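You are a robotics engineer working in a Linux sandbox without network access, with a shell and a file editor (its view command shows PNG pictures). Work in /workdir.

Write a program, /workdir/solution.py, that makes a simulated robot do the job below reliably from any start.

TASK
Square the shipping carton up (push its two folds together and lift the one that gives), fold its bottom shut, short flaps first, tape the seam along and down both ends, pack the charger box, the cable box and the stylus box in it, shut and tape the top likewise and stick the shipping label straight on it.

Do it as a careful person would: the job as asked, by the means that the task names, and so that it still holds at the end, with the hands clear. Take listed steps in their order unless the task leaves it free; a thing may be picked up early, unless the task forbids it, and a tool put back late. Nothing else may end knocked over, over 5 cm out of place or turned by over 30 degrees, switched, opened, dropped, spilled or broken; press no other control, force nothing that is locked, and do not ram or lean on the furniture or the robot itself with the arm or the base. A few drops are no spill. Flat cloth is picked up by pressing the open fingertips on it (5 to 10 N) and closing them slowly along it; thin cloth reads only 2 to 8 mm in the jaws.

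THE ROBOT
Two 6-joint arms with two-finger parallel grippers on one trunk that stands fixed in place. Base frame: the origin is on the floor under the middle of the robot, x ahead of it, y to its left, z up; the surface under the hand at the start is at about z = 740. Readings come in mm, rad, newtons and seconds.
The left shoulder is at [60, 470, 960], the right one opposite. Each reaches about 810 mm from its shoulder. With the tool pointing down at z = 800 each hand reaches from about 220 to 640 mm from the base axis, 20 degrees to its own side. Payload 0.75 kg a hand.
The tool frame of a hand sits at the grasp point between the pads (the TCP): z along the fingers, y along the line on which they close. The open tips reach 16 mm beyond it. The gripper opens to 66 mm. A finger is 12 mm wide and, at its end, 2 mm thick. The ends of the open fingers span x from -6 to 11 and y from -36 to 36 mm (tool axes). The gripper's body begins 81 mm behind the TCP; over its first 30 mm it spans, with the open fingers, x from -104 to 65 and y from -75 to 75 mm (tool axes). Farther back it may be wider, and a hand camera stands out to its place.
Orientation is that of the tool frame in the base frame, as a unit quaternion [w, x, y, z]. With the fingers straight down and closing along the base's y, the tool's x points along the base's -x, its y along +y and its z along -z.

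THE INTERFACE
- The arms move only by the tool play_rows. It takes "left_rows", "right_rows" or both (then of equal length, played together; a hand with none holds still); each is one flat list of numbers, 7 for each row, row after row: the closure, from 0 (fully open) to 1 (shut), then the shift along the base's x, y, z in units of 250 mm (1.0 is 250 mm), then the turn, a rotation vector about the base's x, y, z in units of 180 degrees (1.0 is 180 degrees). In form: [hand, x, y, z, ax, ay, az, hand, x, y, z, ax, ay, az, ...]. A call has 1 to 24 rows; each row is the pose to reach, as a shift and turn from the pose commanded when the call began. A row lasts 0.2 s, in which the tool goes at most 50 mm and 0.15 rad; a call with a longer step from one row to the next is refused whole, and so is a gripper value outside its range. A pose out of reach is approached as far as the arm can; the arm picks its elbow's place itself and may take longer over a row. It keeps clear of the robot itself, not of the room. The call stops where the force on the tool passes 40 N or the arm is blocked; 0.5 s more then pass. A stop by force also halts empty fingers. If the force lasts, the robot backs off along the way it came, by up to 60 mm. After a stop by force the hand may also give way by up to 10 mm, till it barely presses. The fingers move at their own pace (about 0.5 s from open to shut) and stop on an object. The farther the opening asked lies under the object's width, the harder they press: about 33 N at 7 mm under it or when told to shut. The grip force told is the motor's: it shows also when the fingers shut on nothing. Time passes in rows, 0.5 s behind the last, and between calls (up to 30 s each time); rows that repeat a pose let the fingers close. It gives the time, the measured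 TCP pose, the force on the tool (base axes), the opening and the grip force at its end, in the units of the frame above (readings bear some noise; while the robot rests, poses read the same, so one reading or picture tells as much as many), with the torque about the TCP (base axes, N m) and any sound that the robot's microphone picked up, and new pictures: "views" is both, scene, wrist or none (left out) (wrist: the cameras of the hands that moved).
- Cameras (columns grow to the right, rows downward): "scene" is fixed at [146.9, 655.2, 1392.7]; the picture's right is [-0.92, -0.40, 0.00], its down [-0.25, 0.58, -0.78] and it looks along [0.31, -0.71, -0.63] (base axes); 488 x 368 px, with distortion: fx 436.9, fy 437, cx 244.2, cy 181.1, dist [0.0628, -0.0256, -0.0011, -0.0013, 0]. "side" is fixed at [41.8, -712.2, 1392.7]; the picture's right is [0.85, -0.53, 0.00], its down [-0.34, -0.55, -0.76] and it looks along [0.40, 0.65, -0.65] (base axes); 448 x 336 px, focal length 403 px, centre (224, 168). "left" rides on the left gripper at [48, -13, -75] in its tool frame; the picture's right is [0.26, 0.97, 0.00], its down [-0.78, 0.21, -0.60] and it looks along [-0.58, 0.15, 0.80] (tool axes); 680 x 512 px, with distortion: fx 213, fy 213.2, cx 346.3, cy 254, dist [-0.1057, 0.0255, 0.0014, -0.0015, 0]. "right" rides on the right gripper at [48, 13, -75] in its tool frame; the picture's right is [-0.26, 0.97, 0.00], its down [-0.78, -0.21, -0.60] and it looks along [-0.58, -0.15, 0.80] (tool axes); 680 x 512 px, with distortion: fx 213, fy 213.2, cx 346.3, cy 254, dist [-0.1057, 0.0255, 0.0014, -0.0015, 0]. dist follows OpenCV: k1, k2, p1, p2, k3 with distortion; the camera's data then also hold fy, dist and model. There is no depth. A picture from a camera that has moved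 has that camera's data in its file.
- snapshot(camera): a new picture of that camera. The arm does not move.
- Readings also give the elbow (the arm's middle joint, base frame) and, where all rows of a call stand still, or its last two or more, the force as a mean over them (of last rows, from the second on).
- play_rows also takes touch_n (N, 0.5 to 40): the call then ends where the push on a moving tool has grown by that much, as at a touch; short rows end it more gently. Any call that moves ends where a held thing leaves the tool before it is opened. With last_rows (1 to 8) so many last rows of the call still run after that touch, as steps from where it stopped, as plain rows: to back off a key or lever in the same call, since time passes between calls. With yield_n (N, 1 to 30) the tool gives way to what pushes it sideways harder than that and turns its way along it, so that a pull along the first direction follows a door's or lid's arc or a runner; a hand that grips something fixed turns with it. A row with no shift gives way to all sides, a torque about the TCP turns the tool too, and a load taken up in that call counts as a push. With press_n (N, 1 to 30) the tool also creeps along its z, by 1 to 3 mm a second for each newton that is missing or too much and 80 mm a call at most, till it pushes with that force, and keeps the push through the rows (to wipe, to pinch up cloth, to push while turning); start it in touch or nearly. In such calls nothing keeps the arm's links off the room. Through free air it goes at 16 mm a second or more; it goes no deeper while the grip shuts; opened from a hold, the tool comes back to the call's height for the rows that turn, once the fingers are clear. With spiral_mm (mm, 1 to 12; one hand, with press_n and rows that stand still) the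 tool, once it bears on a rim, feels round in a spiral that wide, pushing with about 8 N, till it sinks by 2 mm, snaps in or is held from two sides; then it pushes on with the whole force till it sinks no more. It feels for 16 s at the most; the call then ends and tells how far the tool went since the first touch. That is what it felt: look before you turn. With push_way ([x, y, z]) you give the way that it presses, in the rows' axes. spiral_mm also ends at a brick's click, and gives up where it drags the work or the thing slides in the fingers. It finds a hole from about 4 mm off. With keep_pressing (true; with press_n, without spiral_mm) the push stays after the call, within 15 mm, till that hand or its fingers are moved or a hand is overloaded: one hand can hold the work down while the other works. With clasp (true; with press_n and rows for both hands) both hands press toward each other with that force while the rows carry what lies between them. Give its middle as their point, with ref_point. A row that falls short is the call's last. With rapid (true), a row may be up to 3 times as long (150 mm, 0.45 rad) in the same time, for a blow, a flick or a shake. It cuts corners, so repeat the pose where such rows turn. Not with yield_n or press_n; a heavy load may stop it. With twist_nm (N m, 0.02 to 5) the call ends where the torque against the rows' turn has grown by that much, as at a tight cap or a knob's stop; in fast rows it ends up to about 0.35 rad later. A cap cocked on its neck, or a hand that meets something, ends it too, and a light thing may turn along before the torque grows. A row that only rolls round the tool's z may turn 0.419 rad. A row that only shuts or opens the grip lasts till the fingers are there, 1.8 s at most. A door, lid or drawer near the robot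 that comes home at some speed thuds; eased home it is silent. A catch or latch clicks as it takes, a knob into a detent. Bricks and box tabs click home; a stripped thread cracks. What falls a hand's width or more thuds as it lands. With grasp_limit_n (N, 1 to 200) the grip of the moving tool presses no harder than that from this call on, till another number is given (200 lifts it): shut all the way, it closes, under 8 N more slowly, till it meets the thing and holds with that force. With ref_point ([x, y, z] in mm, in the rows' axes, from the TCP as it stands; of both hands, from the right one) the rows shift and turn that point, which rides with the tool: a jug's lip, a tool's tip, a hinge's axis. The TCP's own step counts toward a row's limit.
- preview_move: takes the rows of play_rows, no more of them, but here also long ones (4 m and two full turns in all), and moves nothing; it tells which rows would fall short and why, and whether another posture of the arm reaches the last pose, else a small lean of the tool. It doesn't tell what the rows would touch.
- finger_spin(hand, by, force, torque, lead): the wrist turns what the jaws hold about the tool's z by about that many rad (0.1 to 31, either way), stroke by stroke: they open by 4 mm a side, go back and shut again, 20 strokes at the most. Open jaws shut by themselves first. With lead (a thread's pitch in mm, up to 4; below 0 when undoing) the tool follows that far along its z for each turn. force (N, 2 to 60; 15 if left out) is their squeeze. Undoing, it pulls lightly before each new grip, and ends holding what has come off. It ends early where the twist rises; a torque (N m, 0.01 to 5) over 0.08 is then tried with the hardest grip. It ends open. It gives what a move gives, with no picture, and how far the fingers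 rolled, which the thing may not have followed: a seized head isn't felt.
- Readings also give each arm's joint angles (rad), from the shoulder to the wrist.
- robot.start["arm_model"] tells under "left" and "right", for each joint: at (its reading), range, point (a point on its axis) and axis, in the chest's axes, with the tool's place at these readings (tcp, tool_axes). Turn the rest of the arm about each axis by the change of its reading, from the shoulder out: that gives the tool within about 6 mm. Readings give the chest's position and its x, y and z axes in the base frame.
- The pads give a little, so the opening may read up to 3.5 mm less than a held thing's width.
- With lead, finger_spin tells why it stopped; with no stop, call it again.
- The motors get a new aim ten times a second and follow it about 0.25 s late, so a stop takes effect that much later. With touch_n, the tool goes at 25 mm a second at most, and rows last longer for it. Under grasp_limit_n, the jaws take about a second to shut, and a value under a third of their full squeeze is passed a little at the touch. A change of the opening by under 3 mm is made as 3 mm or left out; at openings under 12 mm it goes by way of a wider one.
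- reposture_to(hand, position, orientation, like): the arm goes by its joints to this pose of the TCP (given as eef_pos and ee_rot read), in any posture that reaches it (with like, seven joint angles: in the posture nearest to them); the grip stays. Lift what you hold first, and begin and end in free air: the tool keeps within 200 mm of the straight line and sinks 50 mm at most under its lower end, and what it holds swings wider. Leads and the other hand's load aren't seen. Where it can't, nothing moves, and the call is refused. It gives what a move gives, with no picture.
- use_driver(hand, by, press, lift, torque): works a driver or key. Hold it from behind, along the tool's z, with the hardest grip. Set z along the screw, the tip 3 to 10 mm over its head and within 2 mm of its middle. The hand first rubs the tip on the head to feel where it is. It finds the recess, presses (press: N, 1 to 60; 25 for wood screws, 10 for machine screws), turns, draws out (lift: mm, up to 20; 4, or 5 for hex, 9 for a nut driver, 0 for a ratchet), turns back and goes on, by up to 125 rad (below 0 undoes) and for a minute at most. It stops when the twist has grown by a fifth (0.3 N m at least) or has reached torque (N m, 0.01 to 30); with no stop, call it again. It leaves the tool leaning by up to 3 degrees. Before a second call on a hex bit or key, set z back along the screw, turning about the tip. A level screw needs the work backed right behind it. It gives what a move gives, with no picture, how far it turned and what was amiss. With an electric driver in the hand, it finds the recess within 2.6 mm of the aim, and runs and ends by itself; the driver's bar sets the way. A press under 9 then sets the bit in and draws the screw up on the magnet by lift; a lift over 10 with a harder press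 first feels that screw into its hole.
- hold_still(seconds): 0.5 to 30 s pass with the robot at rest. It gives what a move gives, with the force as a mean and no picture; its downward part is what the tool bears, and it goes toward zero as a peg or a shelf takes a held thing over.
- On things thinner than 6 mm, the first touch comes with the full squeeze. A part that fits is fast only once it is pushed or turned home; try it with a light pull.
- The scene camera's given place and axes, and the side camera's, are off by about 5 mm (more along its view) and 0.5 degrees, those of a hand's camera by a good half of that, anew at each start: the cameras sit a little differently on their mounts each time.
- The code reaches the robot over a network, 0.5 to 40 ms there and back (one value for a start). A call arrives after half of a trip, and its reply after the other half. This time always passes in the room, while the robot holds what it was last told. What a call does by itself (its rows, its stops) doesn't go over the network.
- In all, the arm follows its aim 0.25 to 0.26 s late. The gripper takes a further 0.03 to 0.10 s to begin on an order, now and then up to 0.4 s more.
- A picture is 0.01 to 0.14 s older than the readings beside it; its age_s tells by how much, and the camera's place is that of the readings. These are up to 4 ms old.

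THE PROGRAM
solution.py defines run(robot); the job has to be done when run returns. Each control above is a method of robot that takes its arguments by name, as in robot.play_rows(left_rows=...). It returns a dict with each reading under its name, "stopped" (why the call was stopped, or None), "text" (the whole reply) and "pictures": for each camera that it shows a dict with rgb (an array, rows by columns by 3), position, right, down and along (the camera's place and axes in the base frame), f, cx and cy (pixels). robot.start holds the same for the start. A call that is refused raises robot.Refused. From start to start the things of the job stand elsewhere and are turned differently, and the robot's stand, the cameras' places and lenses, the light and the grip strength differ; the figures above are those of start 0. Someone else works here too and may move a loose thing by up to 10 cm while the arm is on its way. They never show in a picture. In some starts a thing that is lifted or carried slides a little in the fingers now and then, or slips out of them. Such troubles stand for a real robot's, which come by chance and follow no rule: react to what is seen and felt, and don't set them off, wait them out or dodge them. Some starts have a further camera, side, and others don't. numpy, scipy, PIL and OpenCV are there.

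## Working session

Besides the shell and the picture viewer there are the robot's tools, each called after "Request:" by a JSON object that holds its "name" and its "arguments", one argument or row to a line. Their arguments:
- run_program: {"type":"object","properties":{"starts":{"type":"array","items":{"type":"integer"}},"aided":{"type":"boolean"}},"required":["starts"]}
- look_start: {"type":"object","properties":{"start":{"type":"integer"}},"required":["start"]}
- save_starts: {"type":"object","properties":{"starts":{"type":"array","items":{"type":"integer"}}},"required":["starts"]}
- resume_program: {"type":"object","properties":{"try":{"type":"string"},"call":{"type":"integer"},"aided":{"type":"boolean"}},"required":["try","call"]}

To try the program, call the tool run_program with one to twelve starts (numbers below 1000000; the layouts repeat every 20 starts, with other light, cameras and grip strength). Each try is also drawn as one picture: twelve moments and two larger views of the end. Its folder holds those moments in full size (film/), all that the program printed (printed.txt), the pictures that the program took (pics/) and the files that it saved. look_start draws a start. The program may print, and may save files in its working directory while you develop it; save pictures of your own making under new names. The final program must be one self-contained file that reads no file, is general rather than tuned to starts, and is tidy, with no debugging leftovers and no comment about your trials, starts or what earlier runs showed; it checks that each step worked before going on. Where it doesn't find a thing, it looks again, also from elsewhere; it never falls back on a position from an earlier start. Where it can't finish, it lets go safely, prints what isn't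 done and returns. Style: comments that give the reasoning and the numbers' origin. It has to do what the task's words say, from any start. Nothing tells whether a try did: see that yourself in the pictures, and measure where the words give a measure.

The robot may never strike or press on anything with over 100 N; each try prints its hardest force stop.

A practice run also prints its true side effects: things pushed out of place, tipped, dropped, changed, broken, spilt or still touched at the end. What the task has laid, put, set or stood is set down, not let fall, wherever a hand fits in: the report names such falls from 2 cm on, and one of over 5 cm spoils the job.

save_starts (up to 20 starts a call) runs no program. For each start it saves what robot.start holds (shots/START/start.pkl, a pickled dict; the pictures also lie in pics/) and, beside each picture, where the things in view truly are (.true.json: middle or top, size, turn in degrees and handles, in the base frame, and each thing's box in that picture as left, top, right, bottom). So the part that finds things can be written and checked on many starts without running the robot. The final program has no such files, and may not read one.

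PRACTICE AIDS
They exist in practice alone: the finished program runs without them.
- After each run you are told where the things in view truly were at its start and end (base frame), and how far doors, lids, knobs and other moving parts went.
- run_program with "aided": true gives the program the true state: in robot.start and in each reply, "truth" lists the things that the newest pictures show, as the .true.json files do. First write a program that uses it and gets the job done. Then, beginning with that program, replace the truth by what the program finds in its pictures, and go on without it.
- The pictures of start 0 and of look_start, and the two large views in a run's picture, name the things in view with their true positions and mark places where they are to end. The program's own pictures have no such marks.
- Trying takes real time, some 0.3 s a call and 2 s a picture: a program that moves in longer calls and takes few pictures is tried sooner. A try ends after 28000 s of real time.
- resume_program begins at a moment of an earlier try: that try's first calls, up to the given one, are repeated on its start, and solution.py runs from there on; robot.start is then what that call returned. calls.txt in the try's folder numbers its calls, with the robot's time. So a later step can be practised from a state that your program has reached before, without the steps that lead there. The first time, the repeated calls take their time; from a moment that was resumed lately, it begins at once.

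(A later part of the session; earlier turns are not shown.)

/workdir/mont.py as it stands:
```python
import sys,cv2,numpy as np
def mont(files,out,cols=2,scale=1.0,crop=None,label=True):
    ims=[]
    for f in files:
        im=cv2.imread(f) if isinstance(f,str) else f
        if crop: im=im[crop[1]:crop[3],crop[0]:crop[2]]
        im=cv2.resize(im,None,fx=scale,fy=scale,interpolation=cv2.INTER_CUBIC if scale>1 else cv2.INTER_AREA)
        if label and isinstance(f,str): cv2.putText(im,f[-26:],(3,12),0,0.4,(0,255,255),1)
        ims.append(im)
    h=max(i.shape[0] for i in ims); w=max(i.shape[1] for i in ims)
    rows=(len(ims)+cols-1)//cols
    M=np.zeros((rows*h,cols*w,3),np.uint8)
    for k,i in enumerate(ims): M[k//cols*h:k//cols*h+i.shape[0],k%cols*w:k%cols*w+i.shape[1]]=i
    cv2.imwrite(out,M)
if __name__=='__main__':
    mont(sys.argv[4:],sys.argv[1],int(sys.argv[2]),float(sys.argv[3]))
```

```bash
cd /workdir && cat src/70_form.py
```

```text
# --------------------------------------------------------- squaring the carton

def lying(flat):
    """The squared carton's frame where the flat one lay: its front wall stays on the table."""
    return flat @ shift(0, 75, WIDE / 2 + BOARD) @ turn(EY, -90)


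def pin_runs(flat):
    """The left hand's shut tips come down beside the left fold and slide into its notch."""
    return [[flat @ tipped(p, -90, dip, roll) for p in ((0, 195, 80), (0, 191, 0.5), (0, 185, 0.5))]
            for dip in (45, 48) for roll in (90, -90)]


def scoop(flat, side, angle, inward=0.0, up=0.0):
    """The right hand's lower fingertip in the right fold's notch, the right wall raised by this angle."""
    a, radius = np.radians(angle), np.interp(angle, (70, 90), (150, 146))
    tip = (0, -36 - radius * np.cos(a) + inward, 3.7 + radius * np.sin(a) + up)
    return flat @ tipped(tip, 90, np.interp(angle, (0, 90, 135), (62, 39.5, 66.5)), 90 * side, (4, -33 * side, 16))


def scoop_runs(flat, start=2):
    return [[scoop(flat, side, start, -14, 70)] + [scoop(flat, side, angle) for angle in np.linspace(start, 134, 6)]
            for side in (1, -1)]


def flap_hold(carton, dip, aside, s):
    """The right hand's pinch on the far flap."""
    return (carton.flap(FAR) @ shift(0, 0, 58) @ turn(EY, dip) @ turn(EX, aside) @ aim((0, 0, 0), -EZ, s * EX)
            @ pose(-vec(*CONTACT)))


def lift_runs(frame, site, skew=0.0):
    """The right hand pinches the lying carton's upper bottom flap and stands the carton on its top flaps."""
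    steps = np.linspace(0, 1, 10)
    way = [blend(frame, moved(site, STANDING * EZ), s) for s in steps]
    for step, a in zip(way, steps * np.pi / 2):
        step[2, 3] = TABLE + STANDING * np.sin(a) + (WIDE / 2 + 1) * np.cos(a)
    # The flap has play in the fingers, so the hand leads by 16 degrees to get the carton over its dead centre.
    runs = [[flap_hold(Carton(f, skew), lead, aside, side) for f, lead in zip(way + way[-1:], [16] * 10 + [0])]
            for aside in (10, 30) for side in (1, -1)]
    return [[run[0] @ shift(0, 0, -45)] + run + [moved(run[-1], 35 * EZ)] for run in runs]


def zones(flat, site):
    """The parts of the table that the squaring and the later work need."""
    return [block(flat, (290, 400, 100)), block(flat, (190, 640, 100)), block(site, (270, 480, 100))]


def drag(job, goal):
    """Slide the flat carton with both fingertips of the right hand pressed on it."""
    rig, flat = job.rig, job.flat
    holds = [aim((0, y, 10), turn(EX, lean)[:3, :3] @ -EZ, s * EX) @ shift(0, 0, -16)
             for y in (-30, -60) for lean in (0, 20) for s in (1, -1)]
    rig.grip({"right": 66})
    hold = holds[rig.approach("right", [[moved(flat @ h, 60 * EZ), flat @ h, goal @ h] for h in holds], ("carton", "table"))]
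    rig.move({"right": [moved(flat @ hold, 10 * EZ), moved(flat @ hold, -5 * EZ)]}, 60)
    rig.line({"right": moved(goal @ hold, -5 * EZ)}, 60)
    rig.move({"right": moved(rig.arms["right"].goal, 70 * EZ)})
    job.lay_flat(goal)


def open_up(job, start):
    """Push the folds together and lift the right one, from the angle at which the right wall stands. The creases
    spring back by about 45 degrees, so the wall is taken on to 134 degrees, which is as far as it goes."""
    rig, flat, (left, right) = job.rig, job.flat, job.rig.arms.values()

    def pin(inward, up=-6):
        return flat @ shift(0, -inward, up) @ inv(flat) @ touching

    def tip():
        return at(inv(flat) @ right.tool, (4, -33 * side, 16))

    def apart():
        return np.linalg.norm((at(inv(flat) @ left.tool, (4, 0, 16)) - tip())[1:])

    def gives(height):
        """The fold's edge is 7 mm high, and only a push near its hinge starts the walls apart."""
        rig.move({"left": [pin(1)] * 2, "right": [scoop(flat, side, 2, -9, 5), scoop(flat, side, 2, -4)]}, 50)
        rig.settle("right")
        up = 0
        for _ in range(10):
            rig.move({"right": scoop(flat, side, 2, 1, up)}, blocked=True)
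            if abs(height - tip()[2]) < 0.5:
                break
            up += height - tip()[2]
        # 20 and 9 mm of overlap make about 19 N.
        rig.move({"left": pin(9), "right": scoop(flat, side, 2, 20, up)}, 40, blocked=True)
        before = apart(); print('   pushed', tip(), 'up %.1f apart %.1f' % (up, before))
        if before < 360:
            return False
        rising = [scoop(flat, side, angle, inward) for angle, inward in ((5, 20), (10, 19), (16, 16), (23, 13))]
        free = rig.line({"right": rising}, 40); print('   lifted', tip(), 'apart %.1f' % apart()); st('23')
        # At 23 degrees the folds are 7 mm nearer; a carton that only rose as a plank keeps its length.
        if free and 3.5 < before - apart() < 14:
            return True
        rig.move({"left": [pin(1)] * 2, "right": [scoop(flat, side, 10, 4), scoop(flat, side, 2, -3)]}, 40)
        return False

    rig.grip({"left": 0, "right": 66}, grasp_limit_n=FIRM)
    runs = pin_runs(flat)
    above, beside, touching = runs[rig.approach("left", runs, ("carton", "flaps", "table"))]
    rig.move({"left": [beside, pin(-6)]})
    side = (1, -1)[rig.approach("right", scoop_runs(flat, start), ("carton", "flaps", "table", "arm"), -3)]
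    if start > 12:
        rig.move({"left": pin(3), "right": scoop(flat, side, start, -10)})
        rig.settle("right")
        rig.move({"right": scoop(flat, side, start, 8)}, 40)
    elif not any(gives(height) for height in (9.3, 10.6, 8.0)):
        raise Failed("the fold does not give")
    angles = np.linspace(max(start + 5, 30), 90, 7)
    rig.move({"left": [pin(3)] * 7, "right": [scoop(flat, side, angle, 7) for angle in angles]}, 50); st('90')
    rig.move({"left": [pin(-15, 3), pin(-30, 20), pin(-150, 130)]})
    rig.move({"right": [scoop(flat, side, angle, 5) for angle in (100, 110, 120, 128, 134)]}, 50, rest=20); st("134")
    rig.move({"right": [scoop(flat, side, angle, 5) for angle in range(130, 79, -10)] + [scoop(flat, side, 75, -50, 30)]}, 70)
    job.set_carton(Carton(lying(flat), -8))


def stand_up(job):
    rig = job.rig
    runs = lift_runs(job.carton.frame, job.site, job.carton.skew)
    rig.grip({"right": 24})
    run = runs[rig.approach("right", runs, ("carton", "flaps"))]
    rig.move({"right": run[1]})
    rig.settle("right")
    rig.grip({"right": 0})
    rig.move({"right": run[2:-1]})
    rig.grip({"right": 24})
    rig.move({"right": run[-1]})
    job.set_carton(Carton(moved(job.site, STANDING * EZ), job.carton.skew))


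def true_up(job):
    """The right hand draws the carton to the site by its far flap, and the left one pushes the near wall till the
    corners are right: friction in the creases keeps the walls wherever they are put, some 12 degrees about square."""
    rig, carton = job.rig, job.carton
    far = Carton(moved(job.site, (carton.frame[2, 3] - TABLE) * EZ)).wall(FAR)

    def placed(skew):
        there = Carton(far @ inv(Carton(np.eye(4), skew).wall(FAR)), skew)
        there.flaps = carton.flaps
        return there

    runs = [[hold @ shift(0, 0, -50), hold, flap_hold(placed(carton.skew), 0, aside, s)]
            for aside in (10, 30) for s in (1, -1) for hold in [flap_hold(carton, 0, aside, s)]]
    rig.grip({"left": 0, "right": 40})
    _, hold, there = runs[rig.approach("right", runs, ("carton", "flaps"))]
    rig.move({"right": hold})
    rig.grip({"right": 0})
    rig.move({"right": there}, 60)
    rig.settle("right")
    job.set_carton(placed(carton.skew))
    if carton.skew < -2:
        runs = [[tipped(at(placed(skew).wall(LEFT), (BOARD / 2 + 2, 52, 20)), yaw_of(job.site) - 80, dip, roll, (2, 0, 14))
                 for skew in (carton.skew - 14, 1)] for dip in (25, 35, 45) for roll in (0, 90, -90, 180)]
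        clear, square_ = runs[rig.approach("left", runs, ("carton", "flaps"))]
        rig.move({"left": [square_, square_, clear]}, 50)
    rig.grip({"right": 16})
    rig.move({"right": there @ shift(0, 0, -50)})
    job.set_carton(placed(0))


# ------------------------------------------------------------------ the flaps

def pushers(carton, side, angles):
    """Runs in which the fingertips follow a flap through these angles, on the face that they push."""
    inward = angles[-1] > angles[0]
    headings, dips = {LEFT: ((-90,), (35, 45, 55)), RIGHT: ((90,), (45, 55)),
                      NEAR: ((-70, -55) if inward else (-95, -80), (35, 45)),
                      FAR: ((100, 115, 135) if inward else (85, 70), (45, 55, 65))}[side]
    rolls = (0, 180) if side % 2 else (0, 90, -90, 180)
    # The long flaps are pushed toward their left ends, where the left hand reaches.
    along = 0 if side % 2 else 45 if inward else 25
    face = (BOARD / 2 + 2, 0, 55) if inward else (-BOARD / 2 - 2, 0, 60)
    runs = [[tipped(at(carton.flap(side, angle=a), face) + along * carton.frame[:3, 1],
                    yaw_of(carton.frame) + carton.skew + heading, dip, roll, (2, 0, 14)) for a in angles]
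            for heading, dip, roll in itertools.product(headings, dips, rolls)]
    return [[moved(run[0], 45 * EZ)] + run for run in runs]


def push_flaps(job, sides, angle, rest, dwell=1):
    """Two opposite flaps at once, so that the light carton stays put. They come to rest at about rest degrees.
    At the ends the jaws are open, which keeps the carton from turning away."""
    rig, carton, ends = job.rig, job.carton, LEFT in sides
    now = carton.flaps[UPPER_FLAPS, list(sides)]
    angles = np.linspace(now.min() - 15 if angle > 0 else now.max() + 20, angle, 14)
    rig.grip(dict.fromkeys(HANDS, 66 * ends))
    job.set_carton(carton, sides)
    runs = {}
    for hand, side in zip(HANDS, sides):
        options = pushers(carton, side, angles)
        runs[hand] = options[rig.approach(hand, options, ("carton", "flaps", "worked flaps", "arm"), -8)]
    rig.move({hand: run[1] for hand, run in runs.items()})
    rig.move({hand: run[2:] for hand, run in runs.items()}, 70)
    rig.insist(*HANDS); cs(carton,'pushed',job.upright)
    rig.robot.hold_still(seconds=dwell)
    back = int(np.argmin(np.abs(angles - (rest - 25 * np.sign(angle))))) + 1
    rig.move({hand: run[:back - 1:-1] + [moved(run[back], 60 * EZ)] for hand, run in runs.items()}, 90)
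    carton.flaps[UPPER_FLAPS, list(sides)] = rest
    job.set_carton(carton)


def crease(job, side, opening):
    """Pinch a short flap against its wall from above. Card keeps some 60 % of a fold, and a short flap that
    stands up jams the long ones, so it has to go to about 150 degrees once."""
    rig, carton = job.rig, job.carton
    start = carton.flaps[UPPER_FLAPS, side] - 15
    # The inner fingertip follows the flap's arc, so that it need not slide; the outer one clears the wall.
    tips = [at(inv(carton.wall(side)) @ carton.flap(side, angle=a), (BOARD / 2, 0, 50))
            for a in np.linspace(min(start, 60), 140, 8)]
    runs = [[carton.wall(side) @ pose(p) @ turn(EY, -lean) @ aim((0, 0, 0), -EZ, s * EX) @ shift(-2, s * 32, -15)
             for p in [tips[0] + 50 * EZ] + tips] for lean in (0, 10) for s in (1, -1)]
    rig.grip({"right": 62})
    run = runs[rig.approach("right", runs, ("carton", "flaps"))]
    rig.move({"right": run[1:]}, 80); cs(carton,'down',job.upright)
    rig.grip({"right": opening}); cs(carton,'pinched',job.upright)
    rig.robot.hold_still(seconds=12)
    rig.grip({"right": 62})
    rig.move({"right": run[:3:-1] + [moved(run[4], 70 * EZ)]}, 80)
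    carton.flaps[UPPER_FLAPS, side] = 90
    job.set_carton(carton)


def astray(job):
    """Is the carton skew, or too far from the site for the hands?"""
    off = inv(job.site) @ job.carton.frame
    return job.carton.skew < -3.5 or np.hypot(*off[:2, 3]) > 20 or abs(yaw_of(off)) > 6


def fold_shut(job):
    """Short flaps first, then the long ones, which stay half shut."""
    rig, opening = job.rig, {LEFT: 25, RIGHT: 25}
    for _ in range(12):
        sight_carton(job)
        flaps = job.carton.flaps[UPPER_FLAPS]
        side = min((LEFT, RIGHT), key=lambda k: flaps[k])
        if min(flaps[NEAR], flaps[FAR]) > 40 and flaps[side] > 70:
            return
        if astray(job):
            true_up(job)
        elif flaps[side] < 85 and max(flaps[NEAR], flaps[FAR]) > 4:
            push_flaps(job, (NEAR, FAR), -35, -8)
        elif flaps[side] < 35:
            push_flaps(job, (LEFT, RIGHT), 96, 52, dwell=2)
            park(rig, "left")
        elif flaps[side] < 85:
            crease(job, side, opening[side])
            opening[side] = max(opening[side] - 6, 13)
        else:
            push_flaps(job, (NEAR, FAR), 90, 50, dwell=4)
    raise Failed("the flaps are not folded in")


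def splay(job):
    """Bend the long flaps outward, since the hand's body is as wide as the carton."""
    for angle in (-60, -75, -90, None):
        sight_carton(job)
        if job.carton.flaps[UPPER_FLAPS, [NEAR, FAR]].max() < -20:
            return
        if angle:
            push_flaps(job, (NEAR, FAR), angle, 0.58 * (angle + 11), dwell=2)
    raise Failed("the long flaps do not stay open")


# ------------------------------------------------------------ turning it over

def clasp_runs(hand, frames, squeeze, turned):
    """A hand's tips on its end wall through these frames: the left one is a pivot, the right two turn it."""
    reach, runs = LONG / 2 + BOARD - squeeze, []
    ways = itertools.product((20, 30, 40), (0, 180)) if hand == "left" else itertools.product((15, 25), (0, 180))
    for dip, roll in ways:
        if hand == "left":
            runs.append([pose(at(f, (0, reach, CLASP_HEIGHT))) @ tipped((0, 0, 0), yaw_of(frames[0]) - 90, dip, roll)
                         for f in frames])
        else:
            runs.append([f @ tipped((0, -reach, CLASP_HEIGHT), 90, dip * np.cos(np.radians(a)), roll)
                         for f, a in zip(frames, turned)])
    return runs


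CLASP_HEIGHT = -15      # from the wall's middle: the hands stay clear of the table before and after the turn


def turn_over(job):
    rig, start = job.rig, job.carton.frame
    end = moved(job.site, (RIM[FAR] + BOARD / 2) * EZ)
    ways = []
    for sense in (1, -1):
        turned = np.r_[0, np.linspace(0, 180, 13), 180]
        frames = [blend(start, end, s) for s in turned / 180]
        for frame in frames[1:-1]:
            frame[2, 3] = TABLE + 165
        ways.append(([f @ turn(EY, sense * a) for f, a in zip(frames, turned)], turned))
    rig.grip({"left": 0, "right": 66})
    runs, chosen = {}, {}
    for hand in ("right", "left"):
        options = [(way, k, [apart[0]] + near + [apart[-1]]) for way in ways for k, (apart, near) in
                   enumerate(zip(clasp_runs(hand, way[0], -40, way[1]), clasp_runs(hand, way[0], 0, way[1])))]
        way, chosen[hand], runs[hand] = options[rig.approach(hand, [o[2] for o in options], ("carton", "flaps"))]
        ways = [way]
    frames, turned = ways[0]
    rig.move({hand: runs[hand][1] for hand in HANDS}, 60)
    squeezed = {hand: clasp_runs(hand, frames, 11, turned)[chosen[hand]] for hand in HANDS}
    rig.move({hand: run[0] for hand, run in squeezed.items()}, 40)
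    for a,b in ((1,2),(2,6),(6,10),(10,14),(14,15)):
        rig.move({hand: run[a:b] for hand, run in squeezed.items()}, 120); watch(job,'flip')
    rig.move({hand: runs[hand][-1] for hand in HANDS}, 60)
    carton = Carton(end, -job.carton.skew)
    carton.flaps[LOWER_FLAPS] = 90
    job.upright = True
    job.set_carton(carton)
```

```bash
cd /workdir && cat src/80_tape.py src/85_label.py src/90_run.py
```

```text
# ----------------------------------------------------------------- the taping
# The gun's frame, as it lies: origin in the middle of its outline, x toward the roller, z up.

ROLLER, BLADE, HANDLE = vec(143, -47, 0), vec(132, -22, 0), vec(-73, -17.5, 0)
GUN_BALLS = np.array([(38, 10, 0, 60), (143, -47, -12, 14), (143, -47, 12, 14), (100, -20, 0, 30),
                      (-140, -17, 0, 20), (-110, -17, 0, 20), (-80, -17, 0, 20)], float)
TOP, END = RIM[FAR] + BOARD / 2, LONG / 2 + BOARD
# The gun can turn about the line between the fingertips. The arm reaches the whole track with the gun
# upright and the fingers leaning 40 degrees from it.
LEAN = 45


def raised(gun, elevation, lean):
    """The tool at the handle of a gun that is raised about its roller's end."""
    grip = at(turn(EY, elevation, (150, 0, -29)), HANDLE)
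    return gun @ tipped(grip, 0, 90 - lean, 0, CONTACT)


def lean_of(hold):
    return np.degrees(np.arctan2(hold[0, 0], hold[2, 0]))


def set_hold(job, hold):
    job.hold = hold
    job.rig.arms["right"].load = np.c_[at(hold, GUN_BALLS[:, :3]), GUN_BALLS[:, 3]]


def take_gun(job):
    """Grip the handle from above and lift it; the gun turns in the fingers till it hangs."""
    rig = job.rig
    rig.grip({"right": 50}, grasp_limit_n=FIRM)
    for _ in range(3):
        before = job.gun
        rig.approach("right", [[moved(raised(before, 0, 0), z * EZ) for z in (90, 0)]], ("gun", "table"), -5)
        sight_gun(job)
        if gap(before, job.gun)[0] < 20:
            break
    grip = raised(job.gun, 0, 0)
    rig.move({"right": [moved(grip, z * EZ) for z in (90, 35)]})
    rig.settle("right")
    rig.move({"right": grip}, 60)
    rig.settle("right")
    rig.grip({"right": 0})
    del rig.things["gun"]
    rig.move({"right": [moved(grip, 100 * EZ), grip @ shift(0, 0, -280) @ turn(EY, -15)]})
    set_hold(job, inv(raised(np.eye(4), 60, 0)) @ turn(EY, 60, (150, 0, -29)))
    hang(job)


def hang(job):
    """Tip the hand till the gun has slipped round to its working lean; friction holds it some 30 degrees off plumb."""
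    rig = job.rig
    spot = vec(job.site[0, 3] + 10, -500, TABLE + 320)
    tilt = LEAN + 22
    for _ in range(5):
        rig.move({"right": [tipped(spot, 0, 90 - t, 0, CONTACT) for t in (LEAN, tilt, LEAN)]})
        sight_hold(job)
        lack = LEAN - lean_of(job.hold)
        if lack < 4:
            return
        tilt += min(lack, 15)
    raise Failed("the tape gun does not hang right")


def return_gun(job):
    rig = job.rig
    steps = [(70, 60), (60, 54), (45, 42), (30, 28), (15, 12), (5, 3), (0, 0)]
    run = [moved(raised(job.gun, *steps[0]), 50 * EZ)] + [raised(job.gun, *step) for step in steps]
    rig.move({"right": [tipped((job.site[0, 3] + 10, -500, TABLE + 330), 0, 90 - LEAN, 0, CONTACT), run[0]]})
    rig.settle("right")
    rig.move({"right": run[1:]}, 70)
    rig.grip({"right": 50})
    rig.arms["right"].load = np.zeros((0, 4))
    rig.move({"right": moved(run[-1], 90 * EZ)})
    job.put_gun(job.gun)


def track(job, y, z, tilt, point=ROLLER):
    """The tool pose that has the roller's axle over the seam at y, z above the top; the tape trails to the left.
    At tilt 0 the gun is upright; more leans its handle to the right."""
    return (job.carton.frame @ shift(0, y, TOP + z) @ turn(EX, tilt) @ pose(rot=np.column_stack([-EZ, EY, EX]))
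            @ pose(-point) @ inv(job.hold))


def roller_at(job):
    return at(inv(job.carton.frame) @ job.rig.arms["right"].tool @ job.hold, ROLLER) - TOP * EZ


def roll(job, steps, speed=45):
    """Go through (y, z, tilt) steps; True if tape was heard coming off the roll."""
    job.rig.move({"right": [track(job, *step) for step in steps]}, speed)
    watch_gun(job, steps[-1])
    return "rip" in (job.rig.reply.get("heard") or "")


def steer(job, y, z, tilt):
    """Bring the roller, free of the carton, to a place: the gun has play in the fingers and the tape pulls.
    Gives what has to be added to the command."""
    extra = np.zeros(3)
    for _ in range(4):
        job.rig.move({"right": moved(track(job, y, z, tilt), job.carton.frame[:3, :3] @ extra)}, 80)
        sight_hold(job)
        watch_gun(job, ('steer', y, z, tilt))
        lack = vec(0, y, z) - roller_at(job)
        if np.abs(lack).max() < 4:
            break
        extra += job.carton.frame[:3, :3].T @ (job.rig.arms["right"].goal[:3, 3] - job.rig.arms["right"].tool[:3, 3]) - extra
    return extra


def hold_flaps(job):
    """The left hand's open fingertips press both long flaps shut, near the left end."""
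    rig = job.rig
    runs = [[job.carton.frame @ tipped((0, 70, TOP + z), -90, dip, roll_) for z in (75, 0)]
            for dip in (40, 45) for roll_ in (0, 180)]
    rig.grip({"left": 66})
    shut = runs[rig.approach("left", runs, ("carton", "flaps"))][1]
    # The wrist is soft: 22 mm of overlap make about 10 N.
    rig.move({"left": moved(shut, -22 * EZ)}, 60)
    job.carton.flaps[UPPER_FLAPS, [NEAR, FAR]] = 90
    job.set_carton(job.carton)


def hold_corner(job):
    """The left hand's shut tips press on the top beside the track, against the gun's push on the end walls."""
    rig = job.rig
    runs = [[job.carton.frame @ tipped((-58, 75, TOP + z), heading, dip, roll_) for z in (50, 0)]
            for heading in (-40, -50) for dip in (35, 45) for roll_ in (0, 90, -90, 180)]
    rig.grip({"left": 0})
    rig.move({"left": moved(runs[rig.approach("left", runs, ("carton", "flaps"), -5)][1], -25 * EZ)}, 60)


def let_go(job):
    job.rig.move({"left": moved(job.rig.arms["left"].goal, 90 * EZ)})


def cut(job):
    for tilt in (60, 45, 30, 15):
        job.rig.move({"right": track(job, -END + 12, -45, tilt, BLADE)}, 60); watch_gun(job, ('cut', tilt))
        if "snap" in (job.rig.reply.get("heard") or ""):
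            break
    roll(job, [(-END - 60, -55, 30), (-END - 110, -40, 30)])
    roll(job, [(-END - 110, 60, 20)], 100)


def down_right_end(job):
    roll(job, [(-END - 12, 10, 30), (-END - 36, 6, 40), (-END - 36, -10, 78)], 60)
    _, dy, dz = steer(job, -END - 21, -8, 78)
    roll(job, [(-END + 2 + dy, -8 + dz, 78)])
    roll(job, [(-END + 2 + dy, -60 + dz, 78)])
    cut(job)


def tape(job):
    """A first strip from the middle frees the left hand; the second runs from end wall to end wall."""
    rig = job.rig
    park(rig, "left")
    take_gun(job)
    sight_carton(job)
    hold_flaps(job)
    roll(job, [(-END - 60, 90, 25), (0, 45, 25)], 120)
    steer(job, 0, 30, 25)
    roll(job, [(0, -4, 25)])
    roll(job, [(-END + 4, -4, 25)])
    down_right_end(job)
    let_go(job)
    sight_carton(job)
    park(rig, "left")
    roll(job, [(0, 60, 0), (END + 45, 35, 0)], 120)
    steer(job, END + 40, -55, 0)
    hold_corner(job)
    for y in range(int(END) - 5, 60, -14):
        if roll(job, [(y, -55, 0)]):
            break
    roll(job, [(y - 8, -55, 0)])
    roll(job, [(y - 8, -8, 0)])
    roll(job, [(END + 16, 5, 0), (END + 16, 22, 0), (END - 8, 22, 10)])
    steer(job, END - 6, 20, 15)
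    roll(job, [(END - 12, -4, 20)])
    roll(job, [(0, -4, 25), (-END + 4, -4, 25)])
    down_right_end(job)
    let_go(job)
    park(rig, "left")
    return_gun(job)


# ------------------------------------------------------------------ the label
# Its frame: origin in its middle, x along its length from the end that overhangs the feeder.

LABEL = (114.0, 76.0)


def stick_label(job):
    """Pinch the overhanging end, draw the label off, and lay it along the near flap, the drooping end first."""
    rig, arm = job.rig, job.rig.arms["left"]
    park(rig, "right")
    sight_carton(job)
    sight_label(job)
    ways = list(itertools.product((20, 10), (90, -90), (0, -20, -40)))
    pinched = -LABEL[0] / 2 + 15

    def at_feeder(x, z, dip, roll_, heading):
        return job.label @ tipped((x, 0, z), heading, dip, roll_, (2, 0, 14))

    rig.grip({"left": 20}, grasp_limit_n=FIRM)
    way = ways[rig.approach("left", [[at_feeder(x, z, *w) for x, z in ((-110, 0), (pinched, 0), (-140, 40))] for w in ways],
                            ("label",))]
    rig.move({"left": at_feeder(pinched, 0, *way)}, 40)
    rig.settle("left")
    rig.grip({"left": 0})
    rig.move({"left": [at_feeder(-142, 30, *way), at_feeder(-142, 130, *way)]}, 60)
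    del rig.things["label"]

    def over_top(y, z, steeper):
        return job.carton.frame @ shift(-38, y, TOP + z) @ turn(EZ, -90) @ turn(EY, steeper + 20 - way[0]) \
            @ tipped((0, 0, 0), way[2], way[0], way[1], (2, 0, 14))

    # Hanging, the far end is 75 mm ahead of the fingers and 60 mm below; lying, it is 99 mm ahead.
    rig.move({"left": over_top(20, 100, 0)})
    rig.move({"left": over_top(20, 75, 0)}, 40)
    rig.settle("left")
    for step in ((22, 55, 0), (30, 40, 0), (38, 25, 2), (42, 14, 6)):
        rig.move({"left": over_top(*step)}, 40); watch_label(job, step)
    rig.grip({"left": 8})
    rig.move({"left": [over_top(100, 14, 6), over_top(120, 70, 6)]}, 30); watch_label(job, 'off')
    runs = [[job.carton.frame @ tipped((-38, y, TOP + z), -90, 40, roll_) for y in (-40, 0, 40) for z in (25, 0, 25)]
            for roll_ in (0, 180)]
    rig.grip({"left": 44})
    run = runs[rig.approach("left", runs, ("carton", "flaps"))]
    rig.move({"left": [moved(tool, -14 * EZ * (k % 3 == 1)) for k, tool in enumerate(run)]}, 60); watch_label(job, 'pressed')


# -------------------------------------------------------------- the whole job

BOXES = {"stylus box": (160, 32, 22), "cable box": (96, 45, 24), "charger box": (80, 52, 36)}   # in packing order


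class Box:
    def __init__(self, name):
        self.name, self.size, self.frame = name, BOXES[name], None

    def balls(self):
        length, width, _ = self.size
        return np.c_[at(self.frame, np.outer(np.linspace(width - length, length - width, 5) / 2, EX)), np.full(5, width / 2)]


class Job:
    """What is known of the things on the table; it keeps the arms' obstacles in step."""

    def __init__(self, rig):
        self.rig = rig
        self.boxes = {name: Box(name) for name in BOXES}
        self.upright = False

    def put(self, box, frame):
        box.frame = frame
        self.rig.things[box.name] = [block(frame, box.size)]

    def put_gun(self, frame):
        self.gun = frame
        self.rig.things["gun"] = [block(frame, (110, 110, 58), (38, 10, 0)), block(frame, (130, 55, 58), (90, -32, 0)),
                                  block(frame, (200, 24, 34), (-53, -17.5, 0))]

    def put_label(self, frame):
        self.label = frame
        self.rig.things["label"] = [block(frame, LABEL + (2,))]
        self.rig.things["feeder"] = [block(frame, (118, 120, 75), (26, 0, -37.5))]

    def put_leaflet(self, frame):
        self.rig.things["leaflet"] = [block(frame @ shift(0, s * 48, 133) @ turn(EX, s * 20), (420, 4, 282)) for s in (-1, 1)]

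    def lay_flat(self, frame):
        self.flat = frame
        self.rig.things["carton"] = [block(frame, (254, 370, 24))]

    def set_carton(self, carton, worked=()):
        self.carton = carton
        blocks = carton.blocks()
        self.rig.things["carton"] = blocks[:4] + blocks[8:]
        self.rig.things["flaps"] = [blocks[4 + k] for k in range(4) if k not in worked]
        self.rig.things["worked flaps"] = [blocks[4 + k] for k in worked]

    def holds(self, box):
        return self.upright and np.all(np.abs(at(inv(self.carton.frame), box.frame[:3, 3])) < (WIDE / 2, LONG / 2, TOP))


def squaring_room(job, flat):
    """The least gap that the hands and the carton have while it is squared here and stood up at the site."""
    rig, skip = job.rig, ("carton", "table", "arm", *BOXES)
    corners = [(x, y, 10) for x in (-117, 0, 117) for y in (-175, -60, 60, 175)] + [
        (x, y, z) for x in (-117, 117) for y in (-35, 100, 185, 280) for z in (60, 110, 150)]
    room = clearance(np.c_[at(flat, corners), np.full(len(corners), 10)], rig.blocks(skip))
    if min(at(flat, corners[:12])[:, 0]) < job.front - 20:
        return -np.inf
    for hand, runs, opening in (("left", pin_runs, 0), ("right", scoop_runs, 66),
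                                ("right", lambda f: lift_runs(lying(f), job.site), 24)):
        room = min(room, rig.best(hand, runs(flat), skip, opening)[2]) if room > 0 else room
    return room


def plan(job):
    """Choose the site, where the carton stands for all later work, and the place where it is squared."""
    job.site = flat_pose(max(350, job.front + 110), -212, 10)
    places = [job.flat] + sorted((flat_pose(x, y, yaw) for x in range(330, 500, 20) for y in range(-330, -150, 20)
                                  for yaw in (-10, 0, 10)), key=lambda f: np.dot(gap(f, job.flat), (1, 150)))
    for need in (12, 3):
        for place in places:
            if squaring_room(job, place) > need:
                return place
    raise Failed("no room to square the carton")


def make_room(job):
    place = plan(job)
    print('site', job.site[:2, 3], 'flat', job.flat[:2, 3], yaw_of(job.flat), 'place', place[:2, 3], yaw_of(place))
    clear_away(job, zones(place, job.site) + zones(job.flat, job.site)[:1])
    for _ in range(4):
        sight_flat(job)
        if squaring_room(job, job.flat) > 2:
            return clear_away(job, zones(job.flat, job.site))
        park(job.rig, "left")
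        drag(job, place)
    raise Failed("the flat carton did not come to its place")


def square(job):
    open_up(job, 2)
    sight_carton(job)


def finish(job):
    for hand in HANDS:
        park(job.rig, hand)


STEPS = [("finding the things", survey), ("making room", make_room), ("squaring the carton", square), ("standing it up", stand_up),
         ("folding the bottom shut", fold_shut), ("taping the bottom", tape), ("turning it over", turn_over),
         ("opening the top", splay), ("packing", pack), ("folding the top shut", fold_shut), ("taping the top", tape),
         ("labelling", stick_label), ("clearing the hands", finish)]
```

```bash
cd /workdir && cat exp/aid.py exp/h.py exp/go.py; cat o pv; cat ld.py
```

```text
FRONT={0:235,1:195,2:195,3:235,4:185,5:235,6:280,7:175,8:150,9:175,10:235,11:160,12:245,13:240,14:180,15:225,16:260,17:280,18:275,19:205}
def truth_of(job,n): return job.rig.robot.truth[n]
def survey(job):
    g=job.rig
    g.things['unknown']=[block(shift(400,0,TABLE),(1000,2000,180)),block(shift(780,-200,TABLE),(500,1200,540))]
    flat,views=calibrate(g); job.lay_flat(flat); del g.things['unknown']
    T=g.robot.truth
    for b in job.boxes.values(): job.put(b,tpose(b.name))
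    job.put_gun(tpose('red tape gun')@shift(0,2,0)); job.put_label(tpose('shipping label')@turn(EZ,90))
    F=tpose('leaflet'); F[2,3]=TABLE; job.put_leaflet(F)
    job.front=min(at(F,(0,0,0))[0]-536,min(b.balls()[:,0].min()-15 for b in job.boxes.values())); job.left_edge=300
    print('flat',flat[:2,3],yaw_of(flat),'front',job.front,'gun',job.gun[:2,3],yaw_of(job.gun),'label',job.label[:2,3],yaw_of(job.label),'leaflet',F[:2,3],yaw_of(F))
def sight_box(job,hand,box):
    look(job.rig,hand); t=truth_of(job,box.name)
    if t['n']!=job.rig.robot.n: print('   box not seen'); return False
    F=tpose(box.name); job.put(box,min((F,F@turn(EZ,180)),key=lambda f:gap(f,box.frame)[1])); return True
def sight_held_box(job,hand,box,grasp):
    look(job.rig,hand); t=truth_of(job,box.name); a=job.rig.arms[hand]
    d=at(inv(a.tool@inv(grasp)),t['centre']); print('   held',box.name,d.round(),'tilt',t['tilt'],'w',a.width)
    return shift(*-d)@grasp if np.abs(d).max()<25 else None
def find_box(job,box):
    for h in HANDS: park(job.rig,h); look(job.rig,h)
    snap(); print('   find',truth_of(job,box.name)); job.put(box,tpose(box.name))
def sight_flat(job):
    snap(); F=flat_now()@shift(0,1,0); print('   flat off',at(inv(job.flat),F[:3,3]).round(),round(yaw_of(F)-yaw_of(job.flat))); job.lay_flat(F)
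def sight_carton(job):
    snap(); job.set_carton(cs(job.carton,'sight',job.upright))
def sight_gun(job):
    look(job.rig,'right'); job.put_gun(tpose('red tape gun')@shift(0,2,0))
def sight_hold(job):
    look(job.rig,'right'); set_hold(job,inv(job.rig.arms['right'].tool)@true_gun())
    if job.rig.arms['right'].goal[1,3]<-470 and job.rig.arms['right'].goal[2,3]>1040: print('   lean %.0f'%lean_of(job.hold),at(job.hold,HANDLE).round())
def sight_label(job):
    look(job.rig,'left'); job.put_label(tpose('shipping label')@turn(EZ,90))
def watch(job,tag):
    c=job.carton; t=job.rig.robot.truth; st(tag)
def watch_gun(job,tag): ts(job.carton,str(tuple(x if isinstance(x,str) else int(x) for x in tag)),job.upright)
def watch_label(job,tag):
    g=job.rig; t=g.robot.truth['shipping label']; a=g.arms['left']; c=true_carton(job.carton,True)
    print('#%d'%g.robot.n,tag,'e',offset(a.goal,a.tool)[:3].round(),'label',(at(inv(c.frame),t['centre'])-(0,0,TOP)).round(),'yaw',t['yaw']-round(yaw_of(c.frame)),'tilt',t['tilt'],np.array(t['foot_top_z'])-845,c.frame[:2,3].round())

import pickle,sys,json,time
np.set_printoptions(precision=1,suppress=True,linewidth=200)
class Rec:
    def __init__(s,robot): s.robot=robot; s.start=robot.start; s.log=[]; s.n=0; s.truth={}; s.upd(robot.start); s.Refused=robot.Refused
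    def upd(s,r):
        for t in r.get('truth') or []: s.truth[t['name']]=dict(t,n=s.n)
    def __getattr__(s,k):
        def f(**a):
            r=getattr(s.robot,k)(**a); s.n+=1; s.upd(r); d=dict(r); d['n']=s.n; d['call']=k
            if RIG: d['err']={h:RIG[0].arms[h].error.copy() for h in HANDS}
            s.log.append(d)
            if r.get('stopped'): print('  #%d STOP'%s.n,r['stopped'])
            for l in r['text'].split('\n'):
                if ('reach' in l or not l.startswith(('t:','heard','left','right','chest','truth','stopped','stops so far'))) and l.strip() and k!='snapshot': print('  #%d'%s.n,l[:200])
            return r
        return f
RIG=[]
def DOWN(*p): return aim(p,-EZ,EY)
def st(tag=''):
    g=RIG[0]; T=g.robot.truth; o='#%d %s'%(g.robot.n,tag)
    for h in HANDS:
        a=g.arms[h]; e=offset(a.goal,a.tool); o+=f" {h[0]}{a.tool[:3,3].round().astype(int)} e{e[:3].round().astype(int)} F{a.force.round().astype(int)} w{a.width:.0f}"
    c=T.get('shipping carton'); P='shipping carton '
    w=lambda n: '%d'%T[P+n]['now']+('' if T[P+n]['n']==g.robot.n else '?') if P+n in T else '-'
    if c: o+=f" C {np.array(c['centre']).astype(int)} y{c['yaw']:.0f} t{c['tilt']}{'' if c['n']==g.robot.n else '?'} wall {w('left wall')},{w('right wall')}"+''.join(' '+e[0]+':'+','.join(w(s+' '+e+' flap') for s in('left','right','front','back')) for e in('bottom','top'))
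    print(o)
def snap(*cams):
    for c in cams or ('scene',): RIG[0].robot.snapshot(camera=c)
def save(**k):
    g=RIG[0]; pickle.dump(dict(k,arms={h:dict(vars(g.arms[h])) for h in HANDS},things=g.things,n=g.robot.n+BASE[0],truth=g.robot.truth),open('state_%d.pkl'%(g.robot.n+BASE[0]),'wb')); print('saved at',g.robot.n+BASE[0])
BASE=[0]
def run(robot):
    R=Rec(robot); g=Rig(R); RIG.append(g); so=sys.stdout; sys.stdout=open('out.txt','w'); S={}
    if STATE:
        S=pickle.loads(STATE); g.things=S['things']; BASE[0]=S['n']
        for k,t in S['truth'].items(): R.truth.setdefault(k,dict(t,n=-1))
        for h in HANDS:
            vars(g.arms[h]).update(S['arms'][h])
            if 'trim' in S['arms'][h]: del g.arms[h].trim; g.arms[h].sent=g.arms[h].command(g.arms[h].q)
    try: main(g,S)
    except Exception:
        import traceback; traceback.print_exc(file=sys.stdout); print('EXC',file=so)
    finally: sys.stdout.close(); sys.stdout=so; pickle.dump(R.log,open('log.pkl','wb'))
def tpose(name):
    t=RIG[0].robot.truth[name]; return flat_pose(t['centre'][0],t['centre'][1],t['yaw'],t['centre'][2])
def direction(heading,dip): return (turn(EZ,heading)@turn(EY,dip))[:3,0]
def sr(tag=''):
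    g=RIG[0]; a=g.arms['right']; e=offset(a.goal,a.tool); print(f"#{g.robot.n} {tag} r{a.tool[:3,3].round().astype(int)} e{e[:3].round().astype(int)} {np.degrees(e[3:]).round()} F{a.force.round().astype(int)} w{a.width:.1f}")
def flat_now():
    return tpose('shipping carton')@turn(EZ,90)@shift(0,-75,-2)
NAMES={NEAR:'front',FAR:'back',LEFT:'left',RIGHT:'right'}
def true_carton(guess,flipped=False):
    "fit the carton to the truth of the newest reply"
    R=RIG[0].robot; T={k[16:]:t for k,t in R.truth.items() if k.startswith('shipping carton') and t['n']==R.n}
    names={NEAR:'back',FAR:'front',LEFT:'left',RIGHT:'right'} if flipped else NAMES; ends=('top','bottom') if flipped else('bottom','top')
    c=Carton(guess.frame,guess.skew); c.flaps=guess.flaps.copy(); pts=[]
    for k,n in names.items():
        w='' if n=='front' else n+' wall'
        if w in T:
            pts.append((k,None,T[w]['centre']))
            if w: c.skew=(90-T[w]['now'] if n=='back' else T[w]['now']-90)
        for e in(0,1):
            f='%s %s flap'%(n,ends[e])
            if f in T: c.flaps[e,k]=T[f]['now']; pts.append((k,e,T[f]['centre']))
    def res(d):
        c.frame=nudged(guess.frame,d)
        return np.concatenate([(c.wall(k) if e is None else c.flap(k,e)@shift(0,0,38))[:3,3]-p for k,e,p in pts]+[d[3:]*3])
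    fit=optimize.least_squares(res,np.zeros(6)); r=res(fit.x); c.misfit=np.abs(r).max()
    return c
def cs(c,tag='',flipped=False):
    g=RIG[0]; c=true_carton(c,flipped); o='#%d %s'%(g.robot.n,tag)
    for h in HANDS:
        a=g.arms[h]; e=offset(a.goal,a.tool); o+=f" {h[0]} e{e[:3].round().astype(int)} F{a.force.round().astype(int)}"
    print(o,'C',c.frame[:3,3].round().astype(int),np.degrees(rotvec(c.frame)).round().astype(int),'skew %.0f'%c.skew,c.flaps.round().astype(int).tolist(),'mf%.0f'%c.misfit); return c
def true_gun():
    t=RIG[0].robot.truth['red tape gun']; c=np.array(t['centre'],float); h=np.array(t['handles'][0],float); d=unit(c-h)
    z=unit(np.cross(d,RIG[0].arms['right'].tool[:3,1])); x=turn(z,-10.6)[:3,:3]@d; R=np.column_stack([x,np.cross(z,x),z])
    return pose((c+h-R@(-93.5,-17.5,0))/2,R)
def ts(c,tag='',flipped=False):
    g=RIG[0]; heard=g.reply.get('heard'); c=true_carton(c,flipped); G=inv(c.frame)@true_gun(); a=g.arms['right']; e=offset(a.goal,a.tool)
    print('#%d'%g.robot.n,tag,'roller',(at(G,(143,-47,0))-(0,0,52.25)).round(),'phi %.0f lean %.0f'%(np.degrees(np.arctan2(G[1,0],-G[2,0])),np.degrees(np.arcsin(G[0,0]))),'play %.0f'%np.degrees(np.arcsin((inv(a.tool)@true_gun())[1,0])),'e',e[:3].round(),'C',c.frame[:2,3].round(),heard or '')
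    return c
def checkpoint(job,k):
    g=job.rig; d={a:b for a,b in vars(job).items() if a not in('rig','boxes','carton')}
    save(step=k,job=d,boxes={n:vars(b) for n,b in job.boxes.items()},carton=vars(job.carton) if hasattr(job,'carton') else None)
def restore(g,S):
    job=Job(g)
    if S:
        vars(job).update(S['job'])
        for n,b in S['boxes'].items(): vars(job.boxes[n]).update(b)
        if S['carton']: job.carton=Carton(None); vars(job.carton).update(S['carton'])
    return job
def main(g,S):
    job=restore(g,S)
    if S: snap()
    for k in range(S.get('step',0),LAST):
        t=time.process_time(); print('==',k,STEPS[k][0]); STEPS[k][1](job); print('   cpu %.0f'%(time.process_time()-t),end=' '); checkpoint(job,k+1)
    snap()
#!/bin/bash
cd /workdir; D=$(ls -d runs/* | tail -1); echo $D; cat $D/out.txt
#!/bin/bash
# pv N cols scale : montage of the newest run's last N pictures
cd /workdir; D=$(ls -d runs/* | tail -1); python3 mont.py v/a.png ${2:-3} ${3:-0.7} $(ls $D/pics/*.png | sort | tail -$1)
import glob,pickle,json,os
for f in sorted(glob.glob('/workdir/src/[1-5]*.py'))+([] if os.environ.get('REAL') else ['/workdir/exp/aid.py'])+sorted(glob.glob('/workdir/src/[6-9]*.py')): exec(compile(open(f).read(),f,'exec'))
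from mont import mont
np.set_printoptions(precision=2,suppress=True,linewidth=200)
def last(k=1): return sorted(glob.glob('runs/*'))[-k]
def rpose(r,h):
    w,x,y,z=r[h+'_ee_rot']; return pose(r[h+'_eef_pos'],Rotation.from_quat([x,y,z,w]).as_matrix())
def q6(r,h): return np.array(r[h+'_joint angles'])[[0,1,3,4,5,6]]
def things(s):
    T={}
    for f in glob.glob(f'shots/{s}/pics/*.true.json'):
        for t in json.load(open(f))['things']: T[t['name']]=t
    return T
def load(D): return pickle.load(open(D+'/log.pkl','rb'))
def plane(v,T,u0,u1,v0,v1,s=2,grid=20,gain=1.0):
    "picture of the plane z=0 of frame T; columns = T's x, rows = T's y"
    X,Y=np.meshgrid(np.arange(u0,u1,1/s),np.arange(v0,v1,1/s)); P=at(T,np.dstack([X,Y,0*X]))
    im=np.clip(v.sample(v.rgb,v.project(P))*gain,0,255).astype(np.uint8)[:,:,::-1].copy()
    if grid:
        for x in range(-1000,1000,grid):
            if u0<x<u1: im[::3,int((x-u0)*s)]=(0,255,255); cv2.putText(im,str(x),(int((x-u0)*s)+1,10),0,.33,(0,0,255),1)
            if v0<x<v1: im[int((x-v0)*s),::3]=(0,255,255); cv2.putText(im,str(x),(0,int((x-v0)*s)-1),0,.33,(0,0,255),1)
    return im
def views(f):
    out=[]
    for d in pickle.load(open(f,'rb')):
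        v=View.__new__(View); vars(v).update(d); out.append(v)
    return out
def bgr(v): return np.clip(v.rgb,0,255).astype(np.uint8)[:,:,::-1].copy()
exec(open('/workdir/exp/h.py').read().replace('precision=1','precision=1'))
class _R: pass
def replay(D,n):
    "Rig-like state at reply n of run D"
    L=load(D); R=_R(); R.truth={}; R.n=n
    for d in L[:n]:
        for t in d.get('truth') or []: R.truth[t['name']]=dict(t,n=d['n'])
        if 'left_eef_pos' in d: R.start=d
    g=Rig(R); RIG[:]=[g]
    for h in HANDS: g.arms[h].error=L[n-1]['err'][h]
    return g
exec(open('/workdir/exp/go.py').read())
def offline(f):
    S=pickle.load(open(f,'rb')); R=_R(); R.truth=S['truth']; R.n=0; R.start=pickle.load(open('/workdir/shots/0/start.pkl','rb'))
    g=Rig(R); RIG[:]=[g]; g.things=S['things']
    for h in HANDS: vars(g.arms[h]).update(S['arms'][h])
    return restore(g,S)
```

Request:
{"name": "resume_program", "arguments": {
  "try": "058_start13",
  "call": 221,
  "aided": true
}}

```text
start 13: the program ran to its end; ended at 456 s after 21 calls; force stops 0; side effects: ship gun is still touched; picture: runs/059_start13/film.png
truly, at the start (base frame, mm): shipping carton middle [425.0, -175.0, 742.0], turned -90.0 degrees; charger box middle [427.0, 10.0, 758.0], turned 13.0 degrees; shipping carton inside top [380.0, -175.0, 818.0], turned -90.0 degrees; cable box middle [434.0, 150.0, 752.0], turned 140.0 degrees; stylus box middle [329.0, 128.0, 751.0], turned 106.0 degrees; shipping label middle [535.0, 95.0, 815.0], turned -90.0 degrees; shipping carton left bottom flap middle [340.0, -140.0, 748.0], turned to 0.0 degrees (shut 90.0, open 0.0); shipping carton front bottom flap middle [336.0, -175.0, 742.0], turned to 0.0 degrees (shut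 90.0, open 0.0); shipping carton left wall middle [425.0, -140.0, 748.0], turned to 2.0 degrees (shut 90.0, open 0.0); shipping carton back bottom flap middle [336.0, -325.0, 751.0], turned to 0.0 degrees (shut 90.0, open 0.0); shipping carton back wall middle [425.0, -325.0, 751.0], turned to 178.0 degrees (shut 90.0, open 0.0); shipping carton right bottom flap middle [340.0, -360.0, 744.0], turned to -0.0 degrees (shut 90.0, open 0.0); shipping carton left top flap middle [510.0, -140.0, 748.0], turned to 0.0 degrees (shut 90.0, open 0.0); shipping carton front top flap middle [514.0, -175.0, 742.0], turned to 0.0 degrees (shut 90.0, open 0.0); shipping carton right wall middle [425.0, -360.0, 744.0], turned to 2.0 degrees (shut 90.0, open 0.0); shipping carton back top flap middle [514.0, -325.0, 751.0], turned to 0.0 degrees (shut 90.0, open 0.0)
truly, at the end (base frame, mm): shipping carton middle [273.0, -230.0, 866.0], turned -80.0 degrees; charger box middle [378.0, 238.0, 758.0], turned 44.0 degrees; shipping carton inside top [348.0, -217.0, 911.0], turned -80.0 degrees; cable box middle [434.0, 150.0, 752.0], turned 140.0 degrees; stylus box middle [280.0, 201.0, 751.0], turned 90.0 degrees; shipping label middle [535.0, 95.0, 815.0], turned -90.0 degrees; red tape gun middle [365.0, -483.0, 979.0], turned -4.0 degrees; shipping carton right bottom flap middle [360.0, -288.0, 911.0], turned to 92.7 degrees (shut 90.0, open 0.0); shipping carton right wall middle [367.0, -326.0, 866.0], turned to 91.0 degrees (shut 90.0, open 0.0); shipping carton front bottom flap middle [302.0, -225.0, 941.0], turned to 51.8 degrees (shut 90.0, open 0.0); shipping carton back bottom flap middle [394.0, -206.0, 941.0], turned to 52.1 degrees (shut 90.0, open 0.0); shipping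 carton right top flap middle [367.0, -326.0, 782.0], turned to -0.0 degrees (shut 90.0, open 0.0); shipping carton back wall middle [424.0, -201.0, 866.0], turned to 89.0 degrees (shut 90.0, open 0.0); shipping carton left bottom flap middle [337.0, -143.0, 914.0], turned to 88.2 degrees (shut 90.0, open 0.0); shipping carton front top flap middle [273.0, -230.0, 778.0], turned to 0.0 degrees (shut 90.0, open 0.0); shipping carton back top flap middle [423.0, -202.0, 778.0], turned to 1.2 degrees (shut 90.0, open 0.0)
truly, parts that move: shipping carton left bottom flap turns from 90 (shut) to 0 (open) degrees: 0 at the start, 0 to 145.7 on the way, 88.2 at the end; shipping carton front bottom flap turns from 90 (shut) to 0 (open) degrees: 0 at the start, -0.1 to 90.5 on the way, 51.8 at the end; shipping carton left wall turns from 90 (shut) to 0 (open) degrees: 2 at the start, 2 to 91.3 on the way, 91 at the end; shipping carton back bottom flap turns from 90 (shut) to 0 (open) degrees: 0 at the start, -0.9 to 90.6 on the way, 52.1 at the end; shipping carton back wall turns from 90 (shut) to 0 (open) degrees: 178 at the start, 88.7 to 178 on the way, 89 at the end; shipping carton right bottom flap turns from 90 (shut) to 0 (open) degrees: -0 at the start, -0 to 153 on the way, 92.7 at the end; shipping carton left top flap turns from 90 (shut) to 0 (open) degrees: 0 at the start, 0 to 0 on the way, 0 at the end; shipping carton front top flap turns from 90 (shut) to 0 (open) degrees: 0 at the start, -1.9 to 0.9 on the way, 0 at the end
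EXC
```

```bash
cd /workdir && ./o; cat runs/059_start13/calls.txt | tail -25
```

```text
runs/059_start13
== 5 taping the bottom
   approach right 0 of 1 gap 131 [-0.4  0.2  2.  -0.   1.  -0.6]
   lean 4 [ 3. -1. 12.]
   lean 40 [ 4. -1. 13.]
   lean 41 [ 4. -1. 13.]
   lean 41 [ 4. -1. 13.]
   lean 41 [ 4. -1. 13.]
Traceback (most recent call last):
  File "solution.py", line 1646, in run
    try: main(g,S)
         ~~~~^^^^^
  File "solution.py", line 1703, in main
    t=time.process_time(); print('==',k,STEPS[k][0]); STEPS[k][1](job); print('   cpu %.0f'%(time.process_time()-t),end=' '); checkpoint(job,k+1)
                                                      ~~~~~~~~~~~^^^^^
  File "solution.py", line 1424, in tape
    take_gun(job)
    ~~~~~~~~^^^^^
  File "solution.py", line 1313, in take_gun
    hang(job)
    ~~~~^^^^^
  File "solution.py", line 1328, in hang
    raise Failed("the tape gun does not hang right")
<run_path>.Failed: the tape gun does not hang right
218 405.2 s play_rows
219 409.8 s hold_still
220 413.1 s play_rows
221 413.2 s snapshot
222 413.2 s snapshot
223 417.9 s play_rows
224 418.9 s play_rows
225 423.2 s play_rows
226 424.5 s play_rows
227 424.6 s snapshot
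228 426.0 s play_rows
229 427.3 s play_rows
230 428.5 s play_rows
231 429.9 s play_rows
232 433.7 s play_rows
233 437.7 s play_rows
234 437.7 s snapshot
235 441.7 s play_rows
236 441.8 s snapshot
237 446.2 s play_rows
238 446.2 s snapshot
239 451.0 s play_rows
240 451.0 s snapshot
241 456.2 s play_rows
242 456.3 s snapshot
```

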